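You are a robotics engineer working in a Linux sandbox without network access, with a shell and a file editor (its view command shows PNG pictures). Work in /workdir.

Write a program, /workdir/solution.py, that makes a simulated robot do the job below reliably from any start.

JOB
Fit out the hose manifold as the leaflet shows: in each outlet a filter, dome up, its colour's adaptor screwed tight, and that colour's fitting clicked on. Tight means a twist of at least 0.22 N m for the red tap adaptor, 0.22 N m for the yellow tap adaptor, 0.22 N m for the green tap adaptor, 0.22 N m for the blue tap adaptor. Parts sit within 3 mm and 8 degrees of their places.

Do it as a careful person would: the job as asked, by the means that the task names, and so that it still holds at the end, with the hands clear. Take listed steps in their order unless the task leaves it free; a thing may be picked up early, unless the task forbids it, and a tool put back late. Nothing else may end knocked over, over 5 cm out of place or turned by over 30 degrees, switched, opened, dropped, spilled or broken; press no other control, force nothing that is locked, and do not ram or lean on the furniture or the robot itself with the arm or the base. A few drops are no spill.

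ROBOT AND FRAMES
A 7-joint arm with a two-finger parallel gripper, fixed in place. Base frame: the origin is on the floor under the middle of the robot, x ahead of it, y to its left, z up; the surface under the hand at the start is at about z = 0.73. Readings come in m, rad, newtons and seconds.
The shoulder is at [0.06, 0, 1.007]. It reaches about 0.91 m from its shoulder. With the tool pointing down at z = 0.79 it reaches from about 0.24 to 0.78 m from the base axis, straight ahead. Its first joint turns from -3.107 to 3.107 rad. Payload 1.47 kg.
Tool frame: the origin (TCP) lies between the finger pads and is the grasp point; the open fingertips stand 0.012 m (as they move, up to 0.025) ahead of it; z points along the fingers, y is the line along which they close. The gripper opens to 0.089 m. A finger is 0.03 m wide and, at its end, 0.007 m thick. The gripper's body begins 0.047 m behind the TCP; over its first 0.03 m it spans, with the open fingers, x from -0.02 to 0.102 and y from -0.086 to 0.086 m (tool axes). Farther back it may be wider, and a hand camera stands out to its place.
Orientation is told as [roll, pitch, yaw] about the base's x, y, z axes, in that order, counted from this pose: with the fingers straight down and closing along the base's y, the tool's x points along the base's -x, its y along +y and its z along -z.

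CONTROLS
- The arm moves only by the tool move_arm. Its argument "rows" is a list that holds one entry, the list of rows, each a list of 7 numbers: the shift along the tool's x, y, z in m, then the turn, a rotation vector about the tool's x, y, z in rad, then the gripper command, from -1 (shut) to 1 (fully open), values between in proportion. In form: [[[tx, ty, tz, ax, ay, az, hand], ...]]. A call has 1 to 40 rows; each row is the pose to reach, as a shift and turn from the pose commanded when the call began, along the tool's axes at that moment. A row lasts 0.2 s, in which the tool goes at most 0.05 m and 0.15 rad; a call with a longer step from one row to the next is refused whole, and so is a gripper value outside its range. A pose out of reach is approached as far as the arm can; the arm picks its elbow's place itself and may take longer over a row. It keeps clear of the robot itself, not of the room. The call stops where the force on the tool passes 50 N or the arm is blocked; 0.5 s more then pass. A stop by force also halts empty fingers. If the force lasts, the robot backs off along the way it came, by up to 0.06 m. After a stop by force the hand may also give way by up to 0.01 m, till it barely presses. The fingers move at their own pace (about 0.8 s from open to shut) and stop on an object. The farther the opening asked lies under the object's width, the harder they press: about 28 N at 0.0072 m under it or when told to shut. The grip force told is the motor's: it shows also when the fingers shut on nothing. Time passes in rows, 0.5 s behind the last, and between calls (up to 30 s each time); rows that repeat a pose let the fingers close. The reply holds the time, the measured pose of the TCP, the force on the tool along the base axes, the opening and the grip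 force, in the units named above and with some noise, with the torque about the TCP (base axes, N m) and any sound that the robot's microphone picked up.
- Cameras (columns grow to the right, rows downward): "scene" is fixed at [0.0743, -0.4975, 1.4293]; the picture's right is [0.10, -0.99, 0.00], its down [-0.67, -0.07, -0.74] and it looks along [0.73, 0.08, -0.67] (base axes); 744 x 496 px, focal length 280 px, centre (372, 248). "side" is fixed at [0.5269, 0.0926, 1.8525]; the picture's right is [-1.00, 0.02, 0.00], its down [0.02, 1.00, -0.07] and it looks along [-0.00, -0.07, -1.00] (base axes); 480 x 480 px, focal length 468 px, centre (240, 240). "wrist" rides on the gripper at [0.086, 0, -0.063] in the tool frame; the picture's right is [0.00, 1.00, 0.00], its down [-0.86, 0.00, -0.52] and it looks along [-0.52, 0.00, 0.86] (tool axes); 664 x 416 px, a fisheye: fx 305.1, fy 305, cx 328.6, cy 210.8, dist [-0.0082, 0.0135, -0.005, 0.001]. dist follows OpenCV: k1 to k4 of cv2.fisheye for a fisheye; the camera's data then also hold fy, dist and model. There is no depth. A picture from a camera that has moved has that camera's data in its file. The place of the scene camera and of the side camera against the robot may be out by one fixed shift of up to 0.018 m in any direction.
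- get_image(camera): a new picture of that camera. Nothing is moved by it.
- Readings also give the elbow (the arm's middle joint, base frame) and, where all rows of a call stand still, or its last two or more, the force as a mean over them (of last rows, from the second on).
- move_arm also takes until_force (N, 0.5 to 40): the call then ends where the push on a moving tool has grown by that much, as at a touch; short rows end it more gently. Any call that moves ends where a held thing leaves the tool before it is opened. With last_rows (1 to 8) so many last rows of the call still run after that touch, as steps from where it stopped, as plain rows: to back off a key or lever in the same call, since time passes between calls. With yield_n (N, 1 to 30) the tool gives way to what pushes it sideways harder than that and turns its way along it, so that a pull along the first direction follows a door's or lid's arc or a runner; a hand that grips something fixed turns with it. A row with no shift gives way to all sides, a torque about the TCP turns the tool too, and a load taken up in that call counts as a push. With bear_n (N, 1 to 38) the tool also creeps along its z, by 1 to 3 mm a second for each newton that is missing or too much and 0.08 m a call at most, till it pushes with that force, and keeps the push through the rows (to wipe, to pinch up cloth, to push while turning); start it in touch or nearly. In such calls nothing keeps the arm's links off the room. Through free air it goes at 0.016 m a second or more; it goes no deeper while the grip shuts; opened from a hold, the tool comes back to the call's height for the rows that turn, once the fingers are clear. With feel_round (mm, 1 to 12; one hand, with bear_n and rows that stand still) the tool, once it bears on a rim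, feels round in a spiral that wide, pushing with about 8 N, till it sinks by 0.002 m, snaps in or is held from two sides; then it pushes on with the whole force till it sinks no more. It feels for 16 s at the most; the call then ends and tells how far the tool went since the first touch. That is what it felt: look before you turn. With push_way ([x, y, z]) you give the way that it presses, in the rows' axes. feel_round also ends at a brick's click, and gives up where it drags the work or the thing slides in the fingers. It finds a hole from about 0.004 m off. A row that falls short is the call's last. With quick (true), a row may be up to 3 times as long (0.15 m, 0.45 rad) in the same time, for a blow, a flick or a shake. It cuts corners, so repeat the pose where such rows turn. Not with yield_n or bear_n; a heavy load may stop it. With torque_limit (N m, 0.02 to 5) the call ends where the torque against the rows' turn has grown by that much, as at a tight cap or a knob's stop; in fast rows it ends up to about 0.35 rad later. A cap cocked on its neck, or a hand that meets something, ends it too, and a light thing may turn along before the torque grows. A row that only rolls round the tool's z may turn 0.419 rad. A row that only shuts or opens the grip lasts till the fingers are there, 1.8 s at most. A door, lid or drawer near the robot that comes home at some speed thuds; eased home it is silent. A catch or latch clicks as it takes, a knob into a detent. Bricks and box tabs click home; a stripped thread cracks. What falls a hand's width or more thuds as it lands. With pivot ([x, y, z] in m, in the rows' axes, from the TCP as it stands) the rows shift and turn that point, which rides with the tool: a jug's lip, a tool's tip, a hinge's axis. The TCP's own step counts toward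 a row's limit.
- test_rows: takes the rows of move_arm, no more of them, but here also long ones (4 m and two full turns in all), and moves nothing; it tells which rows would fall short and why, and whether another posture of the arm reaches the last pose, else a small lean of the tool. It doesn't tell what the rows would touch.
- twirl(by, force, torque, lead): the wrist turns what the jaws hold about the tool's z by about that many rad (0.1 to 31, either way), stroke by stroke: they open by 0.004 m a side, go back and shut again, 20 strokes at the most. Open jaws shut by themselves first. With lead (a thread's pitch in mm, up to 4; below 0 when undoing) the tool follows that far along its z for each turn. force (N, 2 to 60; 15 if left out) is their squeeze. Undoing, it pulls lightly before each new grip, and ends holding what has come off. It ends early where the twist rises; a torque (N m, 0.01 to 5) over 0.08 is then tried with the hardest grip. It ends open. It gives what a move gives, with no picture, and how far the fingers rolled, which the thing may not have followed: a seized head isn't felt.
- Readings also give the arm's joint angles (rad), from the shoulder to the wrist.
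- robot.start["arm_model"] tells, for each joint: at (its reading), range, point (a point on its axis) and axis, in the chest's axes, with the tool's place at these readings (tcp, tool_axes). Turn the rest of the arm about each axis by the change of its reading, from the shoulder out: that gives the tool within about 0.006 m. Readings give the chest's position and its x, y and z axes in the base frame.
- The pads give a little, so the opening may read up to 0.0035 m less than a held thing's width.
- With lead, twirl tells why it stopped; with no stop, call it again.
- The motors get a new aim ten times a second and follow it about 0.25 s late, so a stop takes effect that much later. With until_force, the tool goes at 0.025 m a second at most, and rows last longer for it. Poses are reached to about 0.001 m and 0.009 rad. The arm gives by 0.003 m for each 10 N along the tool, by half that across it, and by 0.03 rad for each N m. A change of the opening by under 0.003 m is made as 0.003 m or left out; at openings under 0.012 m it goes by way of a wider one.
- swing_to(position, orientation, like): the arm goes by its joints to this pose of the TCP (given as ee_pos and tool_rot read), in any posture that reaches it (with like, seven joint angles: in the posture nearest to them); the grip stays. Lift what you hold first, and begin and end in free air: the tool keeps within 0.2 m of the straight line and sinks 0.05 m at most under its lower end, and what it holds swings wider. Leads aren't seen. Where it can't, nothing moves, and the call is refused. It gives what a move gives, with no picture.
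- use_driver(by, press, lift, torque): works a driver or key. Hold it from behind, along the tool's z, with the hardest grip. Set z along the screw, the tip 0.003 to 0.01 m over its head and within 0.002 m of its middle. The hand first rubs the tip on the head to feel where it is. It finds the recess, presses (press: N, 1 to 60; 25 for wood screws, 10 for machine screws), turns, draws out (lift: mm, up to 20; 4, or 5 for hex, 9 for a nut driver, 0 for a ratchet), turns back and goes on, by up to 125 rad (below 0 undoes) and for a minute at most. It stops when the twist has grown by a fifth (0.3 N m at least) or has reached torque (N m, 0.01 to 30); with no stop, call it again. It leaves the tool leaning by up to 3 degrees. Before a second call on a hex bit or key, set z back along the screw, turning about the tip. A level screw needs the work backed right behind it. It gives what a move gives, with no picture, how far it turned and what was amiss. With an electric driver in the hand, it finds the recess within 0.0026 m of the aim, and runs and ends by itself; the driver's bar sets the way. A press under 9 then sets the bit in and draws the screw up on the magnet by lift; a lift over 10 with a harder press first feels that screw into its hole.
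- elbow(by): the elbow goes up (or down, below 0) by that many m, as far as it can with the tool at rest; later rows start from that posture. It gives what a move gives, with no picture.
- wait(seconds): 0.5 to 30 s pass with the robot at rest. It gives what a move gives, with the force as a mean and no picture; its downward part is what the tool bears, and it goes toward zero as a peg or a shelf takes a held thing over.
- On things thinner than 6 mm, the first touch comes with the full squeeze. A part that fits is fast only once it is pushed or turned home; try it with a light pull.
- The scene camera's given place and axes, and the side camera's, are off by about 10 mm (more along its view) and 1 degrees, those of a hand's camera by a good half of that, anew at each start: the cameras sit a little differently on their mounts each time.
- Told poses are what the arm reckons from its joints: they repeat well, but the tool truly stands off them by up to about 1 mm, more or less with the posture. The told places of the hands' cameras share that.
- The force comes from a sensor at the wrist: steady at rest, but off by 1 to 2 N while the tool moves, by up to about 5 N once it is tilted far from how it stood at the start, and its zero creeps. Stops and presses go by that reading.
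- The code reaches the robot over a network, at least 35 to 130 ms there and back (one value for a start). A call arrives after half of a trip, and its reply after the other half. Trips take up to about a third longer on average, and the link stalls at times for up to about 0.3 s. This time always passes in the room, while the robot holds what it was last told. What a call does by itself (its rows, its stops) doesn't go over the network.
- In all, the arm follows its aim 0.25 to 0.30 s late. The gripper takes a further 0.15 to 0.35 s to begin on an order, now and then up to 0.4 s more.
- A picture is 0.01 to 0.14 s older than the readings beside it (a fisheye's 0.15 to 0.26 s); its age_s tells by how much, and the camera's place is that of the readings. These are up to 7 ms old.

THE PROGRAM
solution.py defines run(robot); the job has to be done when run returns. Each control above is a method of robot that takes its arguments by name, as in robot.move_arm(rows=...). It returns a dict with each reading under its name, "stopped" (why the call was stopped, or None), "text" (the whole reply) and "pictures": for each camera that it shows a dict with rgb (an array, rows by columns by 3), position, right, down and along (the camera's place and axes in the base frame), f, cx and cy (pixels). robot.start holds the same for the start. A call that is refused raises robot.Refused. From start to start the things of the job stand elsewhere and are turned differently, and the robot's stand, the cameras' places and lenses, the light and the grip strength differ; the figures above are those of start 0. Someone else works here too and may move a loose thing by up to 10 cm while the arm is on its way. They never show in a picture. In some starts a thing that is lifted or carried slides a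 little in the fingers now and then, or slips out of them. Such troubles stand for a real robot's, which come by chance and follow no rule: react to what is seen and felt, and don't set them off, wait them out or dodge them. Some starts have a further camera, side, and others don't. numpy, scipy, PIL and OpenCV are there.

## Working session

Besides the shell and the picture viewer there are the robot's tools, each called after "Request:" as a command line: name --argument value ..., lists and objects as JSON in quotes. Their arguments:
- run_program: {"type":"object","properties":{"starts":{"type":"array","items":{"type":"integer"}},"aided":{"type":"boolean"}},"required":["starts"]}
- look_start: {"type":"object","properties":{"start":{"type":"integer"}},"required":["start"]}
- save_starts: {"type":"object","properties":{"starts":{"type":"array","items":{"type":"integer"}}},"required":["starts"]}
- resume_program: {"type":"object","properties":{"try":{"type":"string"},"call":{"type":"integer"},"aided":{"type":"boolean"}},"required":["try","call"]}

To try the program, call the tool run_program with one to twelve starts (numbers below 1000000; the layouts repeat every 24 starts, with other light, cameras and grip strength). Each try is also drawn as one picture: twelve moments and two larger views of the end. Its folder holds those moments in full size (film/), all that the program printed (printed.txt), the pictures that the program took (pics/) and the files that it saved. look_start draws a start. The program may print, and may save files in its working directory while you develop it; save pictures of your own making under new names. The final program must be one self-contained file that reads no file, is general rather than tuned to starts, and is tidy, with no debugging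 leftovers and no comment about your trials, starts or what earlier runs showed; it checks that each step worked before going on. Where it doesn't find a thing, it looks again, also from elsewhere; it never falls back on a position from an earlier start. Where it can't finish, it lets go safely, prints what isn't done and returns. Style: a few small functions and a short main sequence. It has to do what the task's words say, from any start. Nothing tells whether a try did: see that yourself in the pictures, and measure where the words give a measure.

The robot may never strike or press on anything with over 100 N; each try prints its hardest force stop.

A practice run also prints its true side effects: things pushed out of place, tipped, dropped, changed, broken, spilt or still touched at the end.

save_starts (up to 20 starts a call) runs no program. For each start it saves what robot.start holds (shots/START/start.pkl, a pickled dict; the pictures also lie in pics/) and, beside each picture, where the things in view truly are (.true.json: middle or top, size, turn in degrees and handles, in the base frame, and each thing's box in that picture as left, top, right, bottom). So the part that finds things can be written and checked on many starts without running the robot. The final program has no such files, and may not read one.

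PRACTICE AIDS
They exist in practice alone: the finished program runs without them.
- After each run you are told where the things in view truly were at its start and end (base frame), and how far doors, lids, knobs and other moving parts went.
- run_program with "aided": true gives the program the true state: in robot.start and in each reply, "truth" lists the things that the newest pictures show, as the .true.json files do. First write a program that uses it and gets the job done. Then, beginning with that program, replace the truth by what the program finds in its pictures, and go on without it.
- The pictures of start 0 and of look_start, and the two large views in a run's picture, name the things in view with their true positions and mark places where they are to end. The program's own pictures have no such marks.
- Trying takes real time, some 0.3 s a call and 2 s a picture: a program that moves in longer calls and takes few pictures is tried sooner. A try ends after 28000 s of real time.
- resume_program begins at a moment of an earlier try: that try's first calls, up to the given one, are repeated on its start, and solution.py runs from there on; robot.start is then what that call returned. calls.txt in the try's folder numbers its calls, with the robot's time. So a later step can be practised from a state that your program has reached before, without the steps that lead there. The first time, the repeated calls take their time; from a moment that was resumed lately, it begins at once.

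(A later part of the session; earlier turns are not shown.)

Request:
run_program --starts '[14400,14401,14402,14403,14404,14405,14406,14407,14408,14409,14410,14411]'

```text
start 14400: the program ran to its end; ended at 1957 s after 940 calls; force stops 0; side effects: none; picture: runs/038_start14400/film.png
truly, at the start (base frame, m): hose manifold middle [0.583, 0.274, 0.771], turned 96.0 degrees; filter washer middle [0.748, 0.1, 0.749], turned 78.0 degrees; filter washer middle [0.714, -0.26, 0.749], turned 167.0 degrees; filter washer middle [0.472, 0.029, 0.749], turned -48.0 degrees; filter washer middle [0.475, -0.149, 0.749], turned -144.0 degrees; red tap adaptor middle [0.536, -0.259, 0.76], turned -165.0 degrees; red hose coupler middle [0.713, -0.051, 0.758], turned -164.0 degrees; yellow tap adaptor middle [0.639, -0.008, 0.76], turned 117.0 degrees; yellow drip reducer middle [0.683, -0.421, 0.758], turned -157.0 degrees; green tap adaptor middle [0.707, -0.211, 0.76], turned 174.0 degrees; green end stop middle [0.682, 0.351, 0.758], turned 119.0 degrees; blue tap adaptor middle [0.748, -0.106, 0.76], turned 119.0 degrees; blue hose coupler middle [0.743, -0.371, 0.758], turned -144.0 degrees; hose manifold board middle [0.619, -0.034, 0.736], turned -89.0 degrees
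truly, at the end (base frame, m): hose manifold middle [0.579, 0.216, 0.771], turned 96.0 degrees; filter washer middle [0.576, 0.253, 0.795], turned 30.0 degrees; filter washer middle [0.57, 0.321, 0.795], turned -119.0 degrees; filter washer middle [0.589, 0.113, 0.795], turned -50.0 degrees; filter washer middle [0.583, 0.183, 0.795], turned -119.0 degrees; red tap adaptor middle [0.589, 0.113, 0.814], turned -97.0 degrees; red hose coupler middle [0.589, 0.113, 0.842], turned -142.0 degrees; yellow tap adaptor middle [0.582, 0.183, 0.814], turned -151.0 degrees; yellow drip reducer middle [0.582, 0.183, 0.843], turned -153.0 degrees; green tap adaptor middle [0.576, 0.252, 0.814], turned 94.0 degrees; green end stop middle [0.576, 0.252, 0.833], turned 98.0 degrees; blue tap adaptor middle [0.569, 0.322, 0.814], turned -106.0 degrees; blue hose coupler middle [0.569, 0.322, 0.842], turned -168.0 degrees; hose manifold board middle [0.619, -0.034, 0.736], turned -89.0 degrees
filter of the green outlet: a move was stopped: the held thing left the tool; the commanded pose is now the measured one
adaptor of the yellow outlet: the yellow adaptor would not go into its place
All four outlets are fitted out.

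start 14401: the program ran to its end; ended at 2127 s after 974 calls; force stops 0; side effects: none; picture: runs/038_start14401/film.png
truly, at the start (base frame, m): hose manifold middle [0.503, 0.014, 0.771], turned 116.0 degrees; filter washer middle [0.813, 0.313, 0.737], turned 167.0 degrees; filter washer middle [0.548, -0.193, 0.749], turned 26.0 degrees; filter washer middle [0.767, -0.122, 0.749], turned -55.0 degrees; filter washer middle [0.72, 0.116, 0.749], turned -170.0 degrees; red tap adaptor middle [0.637, -0.277, 0.76], turned -102.0 degrees; red hose coupler middle [0.662, 0.199, 0.758], turned -96.0 degrees; yellow tap adaptor middle [0.555, 0.263, 0.76], turned -93.0 degrees; yellow drip reducer middle [0.781, -0.308, 0.758], turned 118.0 degrees; green tap adaptor middle [0.572, -0.256, 0.76], turned -93.0 degrees; green end stop middle [0.636, 0.356, 0.758], turned 14.0 degrees; blue tap adaptor middle [0.717, 0.013, 0.76], turned 157.0 degrees; blue hose coupler middle [0.714, -0.198, 0.758], turned 123.0 degrees
truly, at the end (base frame, m): hose manifold middle [0.541, 0.017, 0.771], turned 103.0 degrees; filter washer middle [0.518, 0.121, 0.795], turned -179.0 degrees; filter washer middle [0.564, -0.084, 0.795], turned 90.0 degrees; filter washer middle [0.533, 0.053, 0.795], turned -44.0 degrees; filter washer middle [0.549, -0.015, 0.795], turned -167.0 degrees; red tap adaptor middle [0.564, -0.084, 0.814], turned -97.0 degrees; red hose coupler middle [0.564, -0.084, 0.842], turned 115.0 degrees; yellow tap adaptor middle [0.548, -0.015, 0.814], turned 107.0 degrees; yellow drip reducer middle [0.548, -0.015, 0.843], turned 102.0 degrees; green tap adaptor middle [0.533, 0.053, 0.814], turned -148.0 degrees; green end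 stop middle [0.533, 0.053, 0.833], turned -2.0 degrees; blue tap adaptor middle [0.518, 0.121, 0.814], turned 59.0 degrees; blue hose coupler middle [0.518, 0.121, 0.842], turned -100.0 degrees; hose manifold board middle [0.638, 0.035, 0.736], turned -90.0 degrees
adaptor of the blue outlet: a move was stopped: the held thing left the tool; the commanded pose is now the measured one
All four outlets are fitted out.

start 14402: the program ran to its end; ended at 2101 s after 1000 calls; force stops 0; side effects: none; picture: runs/038_start14402/film.png
truly, at the start (base frame, m): hose manifold middle [0.47, 0.039, 0.771], turned -8.0 degrees; filter washer middle [0.778, 0.314, 0.749], turned -73.0 degrees; filter washer middle [0.654, 0.395, 0.749], turned -3.0 degrees; filter washer middle [0.743, -0.148, 0.749], turned -52.0 degrees; filter washer middle [0.673, 0.204, 0.749], turned -12.0 degrees; red tap adaptor middle [0.61, -0.066, 0.76], turned 157.0 degrees; red hose coupler middle [0.594, 0.377, 0.758], turned 101.0 degrees; yellow tap adaptor middle [0.542, 0.243, 0.76], turned -152.0 degrees; yellow drip reducer middle [0.595, -0.217, 0.758], turned 178.0 degrees; green tap adaptor middle [0.748, -0.224, 0.76], turned 125.0 degrees; green end stop middle [0.583, 0.32, 0.758], turned 77.0 degrees; blue tap adaptor middle [0.709, 0.09, 0.76], turned 112.0 degrees; blue hose coupler middle [0.723, -0.065, 0.758], turned 148.0 degrees; hose manifold board middle [0.615, 0.065, 0.736], turned -94.0 degrees
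truly, at the end (base frame, m): hose manifold middle [0.529, 0.016, 0.771], turned 58.0 degrees; filter washer middle [0.586, 0.106, 0.795], turned -112.0 degrees; filter washer middle [0.548, 0.047, 0.795], turned -66.0 degrees; filter washer middle [0.513, -0.013, 0.795], turned -67.0 degrees; filter washer middle [0.475, -0.072, 0.795], turned -64.0 degrees; red tap adaptor middle [0.475, -0.072, 0.814], turned -150.0 degrees; red hose coupler middle [0.475, -0.072, 0.842], turned -45.0 degrees; yellow tap adaptor middle [0.512, -0.013, 0.814], turned 67.0 degrees; yellow drip reducer middle [0.512, -0.013, 0.843], turned -141.0 degrees; green tap adaptor middle [0.549, 0.047, 0.814], turned -45.0 degrees; green end stop middle [0.549, 0.047, 0.833], turned 17.0 degrees; blue tap adaptor middle [0.586, 0.106, 0.814], turned -172.0 degrees; blue hose coupler middle [0.586, 0.106, 0.842], turned -121.0 degrees; hose manifold board middle [0.615, 0.065, 0.736], turned -94.0 degrees
adaptor of the red outlet: the red adaptor has shifted in the fingers
adaptor of the green outlet: the green adaptor has shifted in the fingers
coupler of the red outlet: a move was stopped: stopped in row 4: the held thing left the tool; the commanded pose is now the measured one
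All four outlets are fitted out.

start 14403: the program ran to its end; ended at 1720 s after 793 calls; force stops 0; side effects: none; picture: runs/038_start14403/film.png
truly, at the start (base frame, m): hose manifold middle [0.466, 0.047, 0.771], turned 94.0 degrees; filter washer middle [0.717, 0.145, 0.749], turned 121.0 degrees; filter washer middle [0.63, 0.03, 0.749], turned 120.0 degrees; filter washer middle [0.579, -0.334, 0.749], turned 150.0 degrees; filter washer middle [0.621, -0.074, 0.749], turned -93.0 degrees; red tap adaptor middle [0.733, -0.058, 0.76], turned -160.0 degrees; red hose coupler middle [0.611, 0.32, 0.758], turned 83.0 degrees; yellow tap adaptor middle [0.58, 0.261, 0.76], turned 129.0 degrees; yellow drip reducer middle [0.498, -0.189, 0.758], turned -151.0 degrees; green tap adaptor middle [0.762, -0.361, 0.76], turned -139.0 degrees; green end stop middle [0.767, 0.018, 0.758], turned 149.0 degrees; blue tap adaptor middle [0.718, 0.086, 0.76], turned -153.0 degrees; blue hose coupler middle [0.676, 0.015, 0.758], turned -178.0 degrees; hose manifold board middle [0.622, 0.001, 0.736], turned -92.0 degrees
truly, at the end (base frame, m): hose manifold middle [0.502, 0.047, 0.771], turned 86.0 degrees; filter washer middle [0.51, 0.153, 0.795], turned 104.0 degrees; filter washer middle [0.501, 0.014, 0.795], turned 117.0 degrees; filter washer middle [0.505, 0.084, 0.795], turned 176.0 degrees; filter washer middle [0.496, -0.055, 0.795], turned -88.0 degrees; red tap adaptor middle [0.495, -0.056, 0.814], turned -106.0 degrees; red hose coupler middle [0.495, -0.056, 0.842], turned 83.0 degrees; yellow tap adaptor middle [0.5, 0.014, 0.814], turned -115.0 degrees; yellow drip reducer middle [0.5, 0.014, 0.843], turned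 -91.0 degrees; green tap adaptor middle [0.505, 0.084, 0.814], turned 67.0 degrees; green end stop middle [0.505, 0.084, 0.833], turned 113.0 degrees; blue tap adaptor middle [0.51, 0.154, 0.814], turned -139.0 degrees; blue hose coupler middle [0.51, 0.154, 0.842], turned -108.0 degrees; hose manifold board middle [0.622, 0.001, 0.736], turned -92.0 degrees
All four outlets are fitted out.

start 14404: the program ran to its end; ended at 1838 s after 838 calls; force stops 0; side effects: none; picture: runs/038_start14404/film.png
truly, at the start (base frame, m): hose manifold middle [0.486, 0.046, 0.771], turned 128.0 degrees; filter washer middle [0.662, 0.195, 0.749], turned -85.0 degrees; filter washer middle [0.542, -0.18, 0.749], turned 107.0 degrees; filter washer middle [0.602, -0.16, 0.749], turned 109.0 degrees; filter washer middle [0.688, -0.297, 0.749], turned -152.0 degrees; red tap adaptor middle [0.767, -0.092, 0.76], turned -132.0 degrees; red hose coupler middle [0.755, 0.3, 0.758], turned 152.0 degrees; yellow tap adaptor middle [0.733, 0.025, 0.76], turned -119.0 degrees; yellow drip reducer middle [0.627, -0.31, 0.758], turned -168.0 degrees; green tap adaptor middle [0.635, -0.229, 0.76], turned -138.0 degrees; green end stop middle [0.752, 0.193, 0.758], turned -48.0 degrees; blue tap adaptor middle [0.56, 0.279, 0.76], turned -152.0 degrees; blue hose coupler middle [0.661, -0.047, 0.758], turned 56.0 degrees; hose manifold board middle [0.635, 0.056, 0.736], turned -91.0 degrees
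truly, at the end (base frame, m): hose manifold middle [0.533, 0.048, 0.771], turned 102.0 degrees; filter washer middle [0.526, 0.083, 0.795], turned -95.0 degrees; filter washer middle [0.554, -0.053, 0.795], turned 136.0 degrees; filter washer middle [0.54, 0.015, 0.795], turned 135.0 degrees; filter washer middle [0.512, 0.153, 0.795], turned -115.0 degrees; red tap adaptor middle [0.554, -0.053, 0.814], turned 64.0 degrees; red hose coupler middle [0.554, -0.053, 0.842], turned 125.0 degrees; yellow tap adaptor middle [0.54, 0.015, 0.814], turned 71.0 degrees; yellow drip reducer middle [0.54, 0.015, 0.843], turned -98.0 degrees; green tap adaptor middle [0.526, 0.084, 0.814], turned 76.0 degrees; green end stop middle [0.526, 0.084, 0.833], turned -48.0 degrees; blue tap adaptor middle [0.512, 0.152, 0.814], turned -99.0 degrees; blue hose coupler middle [0.512, 0.152, 0.842], turned 104.0 degrees; hose manifold board middle [0.635, 0.056, 0.736], turned -91.0 degrees
filter of the green outlet: the filter has moved
All four outlets are fitted out.

start 14405: the program ran to its end; ended at 1979 s after 852 calls; force stops 0; side effects: none; picture: runs/038_start14405/film.png
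truly, at the start (base frame, m): hose manifold middle [0.468, -0.016, 0.77], turned -33.0 degrees; filter washer middle [0.727, 0.11, 0.749], turned -159.0 degrees; filter washer middle [0.685, -0.302, 0.749], turned -32.0 degrees; filter washer middle [0.726, 0.191, 0.749], turned -77.0 degrees; filter washer middle [0.74, 0.056, 0.749], turned 179.0 degrees; red tap adaptor middle [0.541, -0.223, 0.76], turned 174.0 degrees; red hose coupler middle [0.685, 0.336, 0.758], turned -140.0 degrees; yellow tap adaptor middle [0.622, 0.272, 0.76], turned 163.0 degrees; yellow drip reducer middle [0.726, -0.388, 0.758], turned -1.0 degrees; green tap adaptor middle [0.678, -0.005, 0.76], turned -160.0 degrees; green end stop middle [0.568, 0.247, 0.758], turned -66.0 degrees; blue tap adaptor middle [0.734, -0.06, 0.76], turned 92.0 degrees; blue hose coupler middle [0.596, -0.302, 0.758], turned -156.0 degrees
truly, at the end (base frame, m): hose manifold middle [0.551, 0.006, 0.771], turned -69.0 degrees; filter washer middle [0.515, 0.101, 0.795], turned -148.0 degrees; filter washer middle [0.565, -0.028, 0.795], turned -170.0 degrees; filter washer middle [0.591, -0.094, 0.795], turned 108.0 degrees; filter washer middle [0.54, 0.036, 0.795], turned -13.0 degrees; red tap adaptor middle [0.514, 0.102, 0.814], turned -180.0 degrees; red hose coupler middle [0.514, 0.102, 0.842], turned 93.0 degrees; yellow tap adaptor middle [0.54, 0.036, 0.814], turned -136.0 degrees; yellow drip reducer middle [0.54, 0.036, 0.843], turned -90.0 degrees; green tap adaptor middle [0.565, -0.029, 0.814], turned -79.0 degrees; green end stop middle [0.565, -0.029, 0.833], turned 111.0 degrees; blue tap adaptor middle [0.59, -0.094, 0.814], turned 80.0 degrees; blue hose coupler middle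 [0.59, -0.094, 0.842], turned -50.0 degrees; hose manifold board middle [0.638, -0.015, 0.736], turned -90.0 degrees
All four outlets are fitted out.

start 14406: the program ran to its end; ended at 2042 s after 921 calls; force stops 0; side effects: none; picture: runs/038_start14406/film.png
truly, at the start (base frame, m): hose manifold middle [0.482, 0.198, 0.771], turned -124.0 degrees; filter washer middle [0.714, 0.258, 0.749], turned -146.0 degrees; filter washer middle [0.565, 0.513, 0.749], turned 6.0 degrees; filter washer middle [0.642, -0.121, 0.749], turned -122.0 degrees; filter washer middle [0.709, -0.089, 0.749], turned -113.0 degrees; red tap adaptor middle [0.808, -0.199, 0.748], turned 148.0 degrees; red hose coupler middle [0.557, 0.444, 0.758], turned 156.0 degrees; yellow tap adaptor middle [0.702, 0.319, 0.76], turned -152.0 degrees; yellow drip reducer middle [0.679, 0.047, 0.758], turned 173.0 degrees; green tap adaptor middle [0.727, -0.027, 0.76], turned -159.0 degrees; green end stop middle [0.723, 0.549, 0.758], turned -30.0 degrees; blue tap adaptor middle [0.685, 0.167, 0.76], turned 169.0 degrees; blue hose coupler middle [0.538, -0.028, 0.758], turned 40.0 degrees; hose manifold board middle [0.592, 0.2, 0.736], turned -90.0 degrees
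truly, at the end (base frame, m): hose manifold middle [0.516, 0.198, 0.771], turned -117.0 degrees; filter washer middle [0.498, 0.165, 0.795], turned -15.0 degrees; filter washer middle [0.466, 0.103, 0.795], turned 132.0 degrees; filter washer middle [0.562, 0.289, 0.795], turned 42.0 degrees; filter washer middle [0.531, 0.227, 0.795], turned 50.0 degrees; red tap adaptor middle [0.563, 0.289, 0.814], turned -171.0 degrees; red hose coupler middle [0.563, 0.289, 0.842], turned -38.0 degrees; yellow tap adaptor middle [0.531, 0.227, 0.814], turned 32.0 degrees; yellow drip reducer middle [0.531, 0.227, 0.843], turned 52.0 degrees; green tap adaptor middle [0.499, 0.165, 0.814], turned 27.0 degrees; green end stop middle [0.499, 0.165, 0.833], turned 83.0 degrees; blue tap adaptor middle [0.467, 0.102, 0.814], turned 40.0 degrees; blue hose coupler middle [0.467, 0.102, 0.842], turned 45.0 degrees; hose manifold board middle [0.592, 0.2, 0.736], turned -90.0 degrees
coupler of the red outlet: a move was stopped: the held thing left the tool; the commanded pose is now the measured one
coupler of the blue outlet: the blue coupler has shifted in the fingers
All four outlets are fitted out.

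start 14407: the program ran to its end; ended at 1822 s after 783 calls; force stops 0; side effects: none; picture: runs/038_start14407/film.png
truly, at the start (base frame, m): hose manifold middle [0.522, 0.262, 0.771], turned -105.0 degrees; filter washer middle [0.74, 0.141, 0.749], turned 47.0 degrees; filter washer middle [0.665, 0.402, 0.749], turned 61.0 degrees; filter washer middle [0.569, -0.168, 0.749], turned 101.0 degrees; filter washer middle [0.504, 0.035, 0.749], turned 151.0 degrees; red tap adaptor middle [0.705, -0.064, 0.76], turned -118.0 degrees; red hose coupler middle [0.721, 0.462, 0.758], turned 117.0 degrees; yellow tap adaptor middle [0.614, 0.06, 0.76], turned 78.0 degrees; yellow drip reducer middle [0.558, 0.04, 0.758], turned -141.0 degrees; green tap adaptor middle [0.7, -0.192, 0.76], turned 101.0 degrees; green end stop middle [0.658, 0.257, 0.758], turned 114.0 degrees; blue tap adaptor middle [0.729, 0.196, 0.76], turned 114.0 degrees; blue hose coupler middle [0.501, -0.076, 0.758], turned -177.0 degrees; hose manifold board middle [0.614, 0.12, 0.736], turned -93.0 degrees
truly, at the end (base frame, m): hose manifold middle [0.522, 0.262, 0.771], turned -105.0 degrees; filter washer middle [0.514, 0.226, 0.795], turned -162.0 degrees; filter washer middle [0.495, 0.159, 0.795], turned -161.0 degrees; filter washer middle [0.532, 0.293, 0.795], turned -73.0 degrees; filter washer middle [0.549, 0.361, 0.795], turned -49.0 degrees; red tap adaptor middle [0.549, 0.361, 0.814], turned -32.0 degrees; red hose coupler middle [0.549, 0.361, 0.842], turned 84.0 degrees; yellow tap adaptor middle [0.531, 0.294, 0.814], turned -166.0 degrees; yellow drip reducer middle [0.531, 0.294, 0.843], turned -89.0 degrees; green tap adaptor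 middle [0.513, 0.226, 0.814], turned 77.0 degrees; green end stop middle [0.513, 0.226, 0.833], turned -102.0 degrees; blue tap adaptor middle [0.495, 0.158, 0.814], turned 74.0 degrees; blue hose coupler middle [0.495, 0.158, 0.842], turned -123.0 degrees; hose manifold board middle [0.614, 0.12, 0.736], turned -93.0 degrees
adaptor of the red outlet: the red adaptor has moved
All four outlets are fitted out.

start 14408: the program ran to its end; ended at 1875 s after 874 calls; force stops 0; side effects: none; picture: runs/038_start14408/film.png
truly, at the start (base frame, m): hose manifold middle [0.502, 0.198, 0.771], turned -92.0 degrees; filter washer middle [0.516, 0.482, 0.749], turned 18.0 degrees; filter washer middle [0.571, 0.105, 0.749], turned 77.0 degrees; filter washer middle [0.497, 0.395, 0.749], turned -8.0 degrees; filter washer middle [0.687, 0.053, 0.749], turned 26.0 degrees; red tap adaptor middle [0.521, -0.026, 0.76], turned -143.0 degrees; red hose coupler middle [0.645, 0.241, 0.758], turned 162.0 degrees; yellow tap adaptor middle [0.701, 0.209, 0.76], turned -158.0 degrees; yellow drip reducer middle [0.698, -0.15, 0.758], turned 141.0 degrees; green tap adaptor middle [0.491, -0.089, 0.76], turned -109.0 degrees; green end stop middle [0.644, 0.446, 0.758], turned 14.0 degrees; blue tap adaptor middle [0.729, 0.446, 0.76], turned 129.0 degrees; blue hose coupler middle [0.696, 0.127, 0.758], turned 41.0 degrees; hose manifold board middle [0.572, 0.193, 0.736], turned -92.0 degrees
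truly, at the end (base frame, m): hose manifold middle [0.499, 0.197, 0.771], turned -92.0 degrees; filter washer middle [0.494, 0.091, 0.795], turned 152.0 degrees; filter washer middle [0.502, 0.3, 0.795], turned -100.0 degrees; filter washer middle [0.499, 0.23, 0.795], turned 99.0 degrees; filter washer middle [0.498, 0.16, 0.795], turned -167.0 degrees; red tap adaptor middle [0.502, 0.3, 0.814], turned -112.0 degrees; red hose coupler middle [0.502, 0.3, 0.842], turned -74.0 degrees; yellow tap adaptor middle [0.5, 0.23, 0.814], turned 48.0 degrees; yellow drip reducer middle [0.5, 0.23, 0.843], turned 87.0 degrees; green tap adaptor middle [0.498, 0.16, 0.814], turned 173.0 degrees; green end stop middle [0.498, 0.16, 0.833], turned 165.0 degrees; blue tap adaptor middle [0.495, 0.09, 0.814], turned 110.0 degrees; blue hose coupler middle [0.495, 0.09, 0.842], turned -86.0 degrees; hose manifold board middle [0.572, 0.193, 0.736], turned -92.0 degrees
coupler of the blue outlet: the blue coupler has moved
All four outlets are fitted out.

start 14409: the program ran to its end; ended at 1666 s after 754 calls; force stops 0; side effects: none; picture: runs/038_start14409/film.png
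truly, at the start (base frame, m): hose manifold middle [0.477, -0.01, 0.771], turned 62.0 degrees; filter washer middle [0.684, 0.049, 0.749], turned -76.0 degrees; filter washer middle [0.602, -0.253, 0.749], turned -96.0 degrees; filter washer middle [0.65, -0.053, 0.749], turned 92.0 degrees; filter washer middle [0.59, -0.421, 0.749], turned 26.0 degrees; red tap adaptor middle [0.549, -0.263, 0.76], turned 103.0 degrees; red hose coupler middle [0.76, 0.294, 0.758], turned 129.0 degrees; yellow tap adaptor middle [0.756, 0.196, 0.76], turned -165.0 degrees; yellow drip reducer middle [0.736, -0.396, 0.758], turned -94.0 degrees; green tap adaptor middle [0.722, -0.011, 0.76], turned 149.0 degrees; green end stop middle [0.701, 0.103, 0.758], turned -81.0 degrees; blue tap adaptor middle [0.701, -0.131, 0.76], turned -100.0 degrees; blue hose coupler middle [0.707, -0.227, 0.758], turned -74.0 degrees; hose manifold board middle [0.604, -0.073, 0.736], turned -93.0 degrees
truly, at the end (base frame, m): hose manifold middle [0.511, -0.011, 0.771], turned 69.0 degrees; filter washer middle [0.524, 0.024, 0.795], turned -99.0 degrees; filter washer middle [0.5, -0.042, 0.795], turned -98.0 degrees; filter washer middle [0.474, -0.107, 0.795], turned 79.0 degrees; filter washer middle [0.548, 0.09, 0.795], turned 37.0 degrees; red tap adaptor middle [0.475, -0.107, 0.814], turned -148.0 degrees; red hose coupler middle [0.475, -0.107, 0.842], turned 59.0 degrees; yellow tap adaptor middle [0.499, -0.042, 0.814], turned 59.0 degrees; yellow drip reducer middle [0.499, -0.042, 0.843], turned 51.0 degrees; green tap adaptor middle [0.524, 0.024, 0.814], turned -128.0 degrees; green end stop middle [0.524, 0.024, 0.833], turned -110.0 degrees; blue tap adaptor middle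 [0.548, 0.089, 0.814], turned -127.0 degrees; blue hose coupler middle [0.548, 0.089, 0.842], turned 35.0 degrees; hose manifold board middle [0.604, -0.073, 0.736], turned -93.0 degrees
filter of the red outlet: the filter is not at its place
filter of the blue outlet: the filter is not at its place
All four outlets are fitted out.

start 14410: the program ran to its end; ended at 1798 s after 833 calls; force stops 0; side effects: none; picture: runs/038_start14410/film.png
truly, at the start (base frame, m): hose manifold middle [0.558, 0.032, 0.771], turned -92.0 degrees; filter washer middle [0.642, 0.381, 0.749], turned 157.0 degrees; filter washer middle [0.477, 0.117, 0.749], turned -106.0 degrees; filter washer middle [0.559, 0.236, 0.749], turned 65.0 degrees; filter washer middle [0.603, -0.287, 0.749], turned 124.0 degrees; red tap adaptor middle [0.654, -0.036, 0.76], turned -108.0 degrees; red hose coupler middle [0.714, 0.32, 0.758], turned 149.0 degrees; yellow tap adaptor middle [0.644, 0.287, 0.76], turned 113.0 degrees; yellow drip reducer middle [0.778, -0.342, 0.758], turned 147.0 degrees; green tap adaptor middle [0.767, 0.147, 0.76], turned 132.0 degrees; green end stop middle [0.665, 0.151, 0.758], turned 108.0 degrees; blue tap adaptor middle [0.655, 0.024, 0.76], turned -130.0 degrees; blue hose coupler middle [0.645, -0.119, 0.758], turned -68.0 degrees; hose manifold board middle [0.628, 0.028, 0.736], turned -92.0 degrees
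truly, at the end (base frame, m): hose manifold middle [0.557, 0.032, 0.771], turned -92.0 degrees; filter washer middle [0.555, -0.075, 0.795], turned 123.0 degrees; filter washer middle [0.561, 0.134, 0.795], turned 56.0 degrees; filter washer middle [0.559, 0.065, 0.795], turned 10.0 degrees; filter washer middle [0.556, -0.006, 0.795], turned 145.0 degrees; red tap adaptor middle [0.56, 0.135, 0.814], turned 75.0 degrees; red hose coupler middle [0.56, 0.135, 0.842], turned -75.0 degrees; yellow tap adaptor middle [0.558, 0.065, 0.814], turned 58.0 degrees; yellow drip reducer middle [0.558, 0.065, 0.843], turned -138.0 degrees; green tap adaptor middle [0.556, -0.005, 0.814], turned -119.0 degrees; green end stop middle [0.556, -0.005, 0.833], turned 95.0 degrees; blue tap adaptor middle [0.554, -0.075, 0.814], turned -111.0 degrees; blue hose coupler middle [0.554, -0.075, 0.842], turned 93.0 degrees; hose manifold board middle [0.628, 0.028, 0.736], turned -92.0 degrees
All four outlets are fitted out.

start 14411: the program ran to its end; ended at 1982 s after 873 calls; force stops 0; side effects: none; picture: runs/038_start14411/film.png
truly, at the start (base frame, m): hose manifold middle [0.473, -0.102, 0.771], turned -26.0 degrees; filter washer middle [0.715, 0.062, 0.749], turned -112.0 degrees; filter washer middle [0.686, 0.258, 0.749], turned -149.0 degrees; filter washer middle [0.646, -0.416, 0.749], turned 52.0 degrees; filter washer middle [0.809, -0.319, 0.737], turned 56.0 degrees; red tap adaptor middle [0.676, -0.155, 0.76], turned 116.0 degrees; red hose coupler middle [0.716, 0.2, 0.758], turned 83.0 degrees; yellow tap adaptor middle [0.568, 0.161, 0.76], turned 95.0 degrees; yellow drip reducer middle [0.756, -0.121, 0.758], turned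 -177.0 degrees; green tap adaptor middle [0.581, -0.371, 0.76], turned 140.0 degrees; green end stop middle [0.618, 0.266, 0.758], turned -145.0 degrees; blue tap adaptor middle [0.746, -0.022, 0.76], turned 104.0 degrees; blue hose coupler middle [0.554, -0.286, 0.758], turned 96.0 degrees
truly, at the end (base frame, m): hose manifold middle [0.503, -0.062, 0.771], turned -80.0 degrees; filter washer middle [0.485, 0.039, 0.795], turned -112.0 degrees; filter washer middle [0.496, -0.03, 0.795], turned 22.0 degrees; filter washer middle [0.51, -0.098, 0.795], turned -101.0 degrees; filter washer middle [0.521, -0.168, 0.795], turned -112.0 degrees; red tap adaptor middle [0.485, 0.039, 0.814], turned 112.0 degrees; red hose coupler middle [0.485, 0.039, 0.842], turned -94.0 degrees; yellow tap adaptor middle [0.497, -0.03, 0.814], turned 108.0 degrees; yellow drip reducer middle [0.497, -0.03, 0.843], turned -70.0 degrees; green tap adaptor middle [0.51, -0.099, 0.814], turned 41.0 degrees; green end stop middle [0.51, -0.099, 0.833], turned 21.0 degrees; blue tap adaptor middle [0.522, -0.168, 0.814], turned -77.0 degrees; blue hose coupler middle [0.522, -0.168, 0.842], turned 79.0 degrees; hose manifold board middle [0.631, -0.069, 0.736], turned -89.0 degrees
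filter of the green outlet: the filter is not at its place
All four outlets are fitted out.
```

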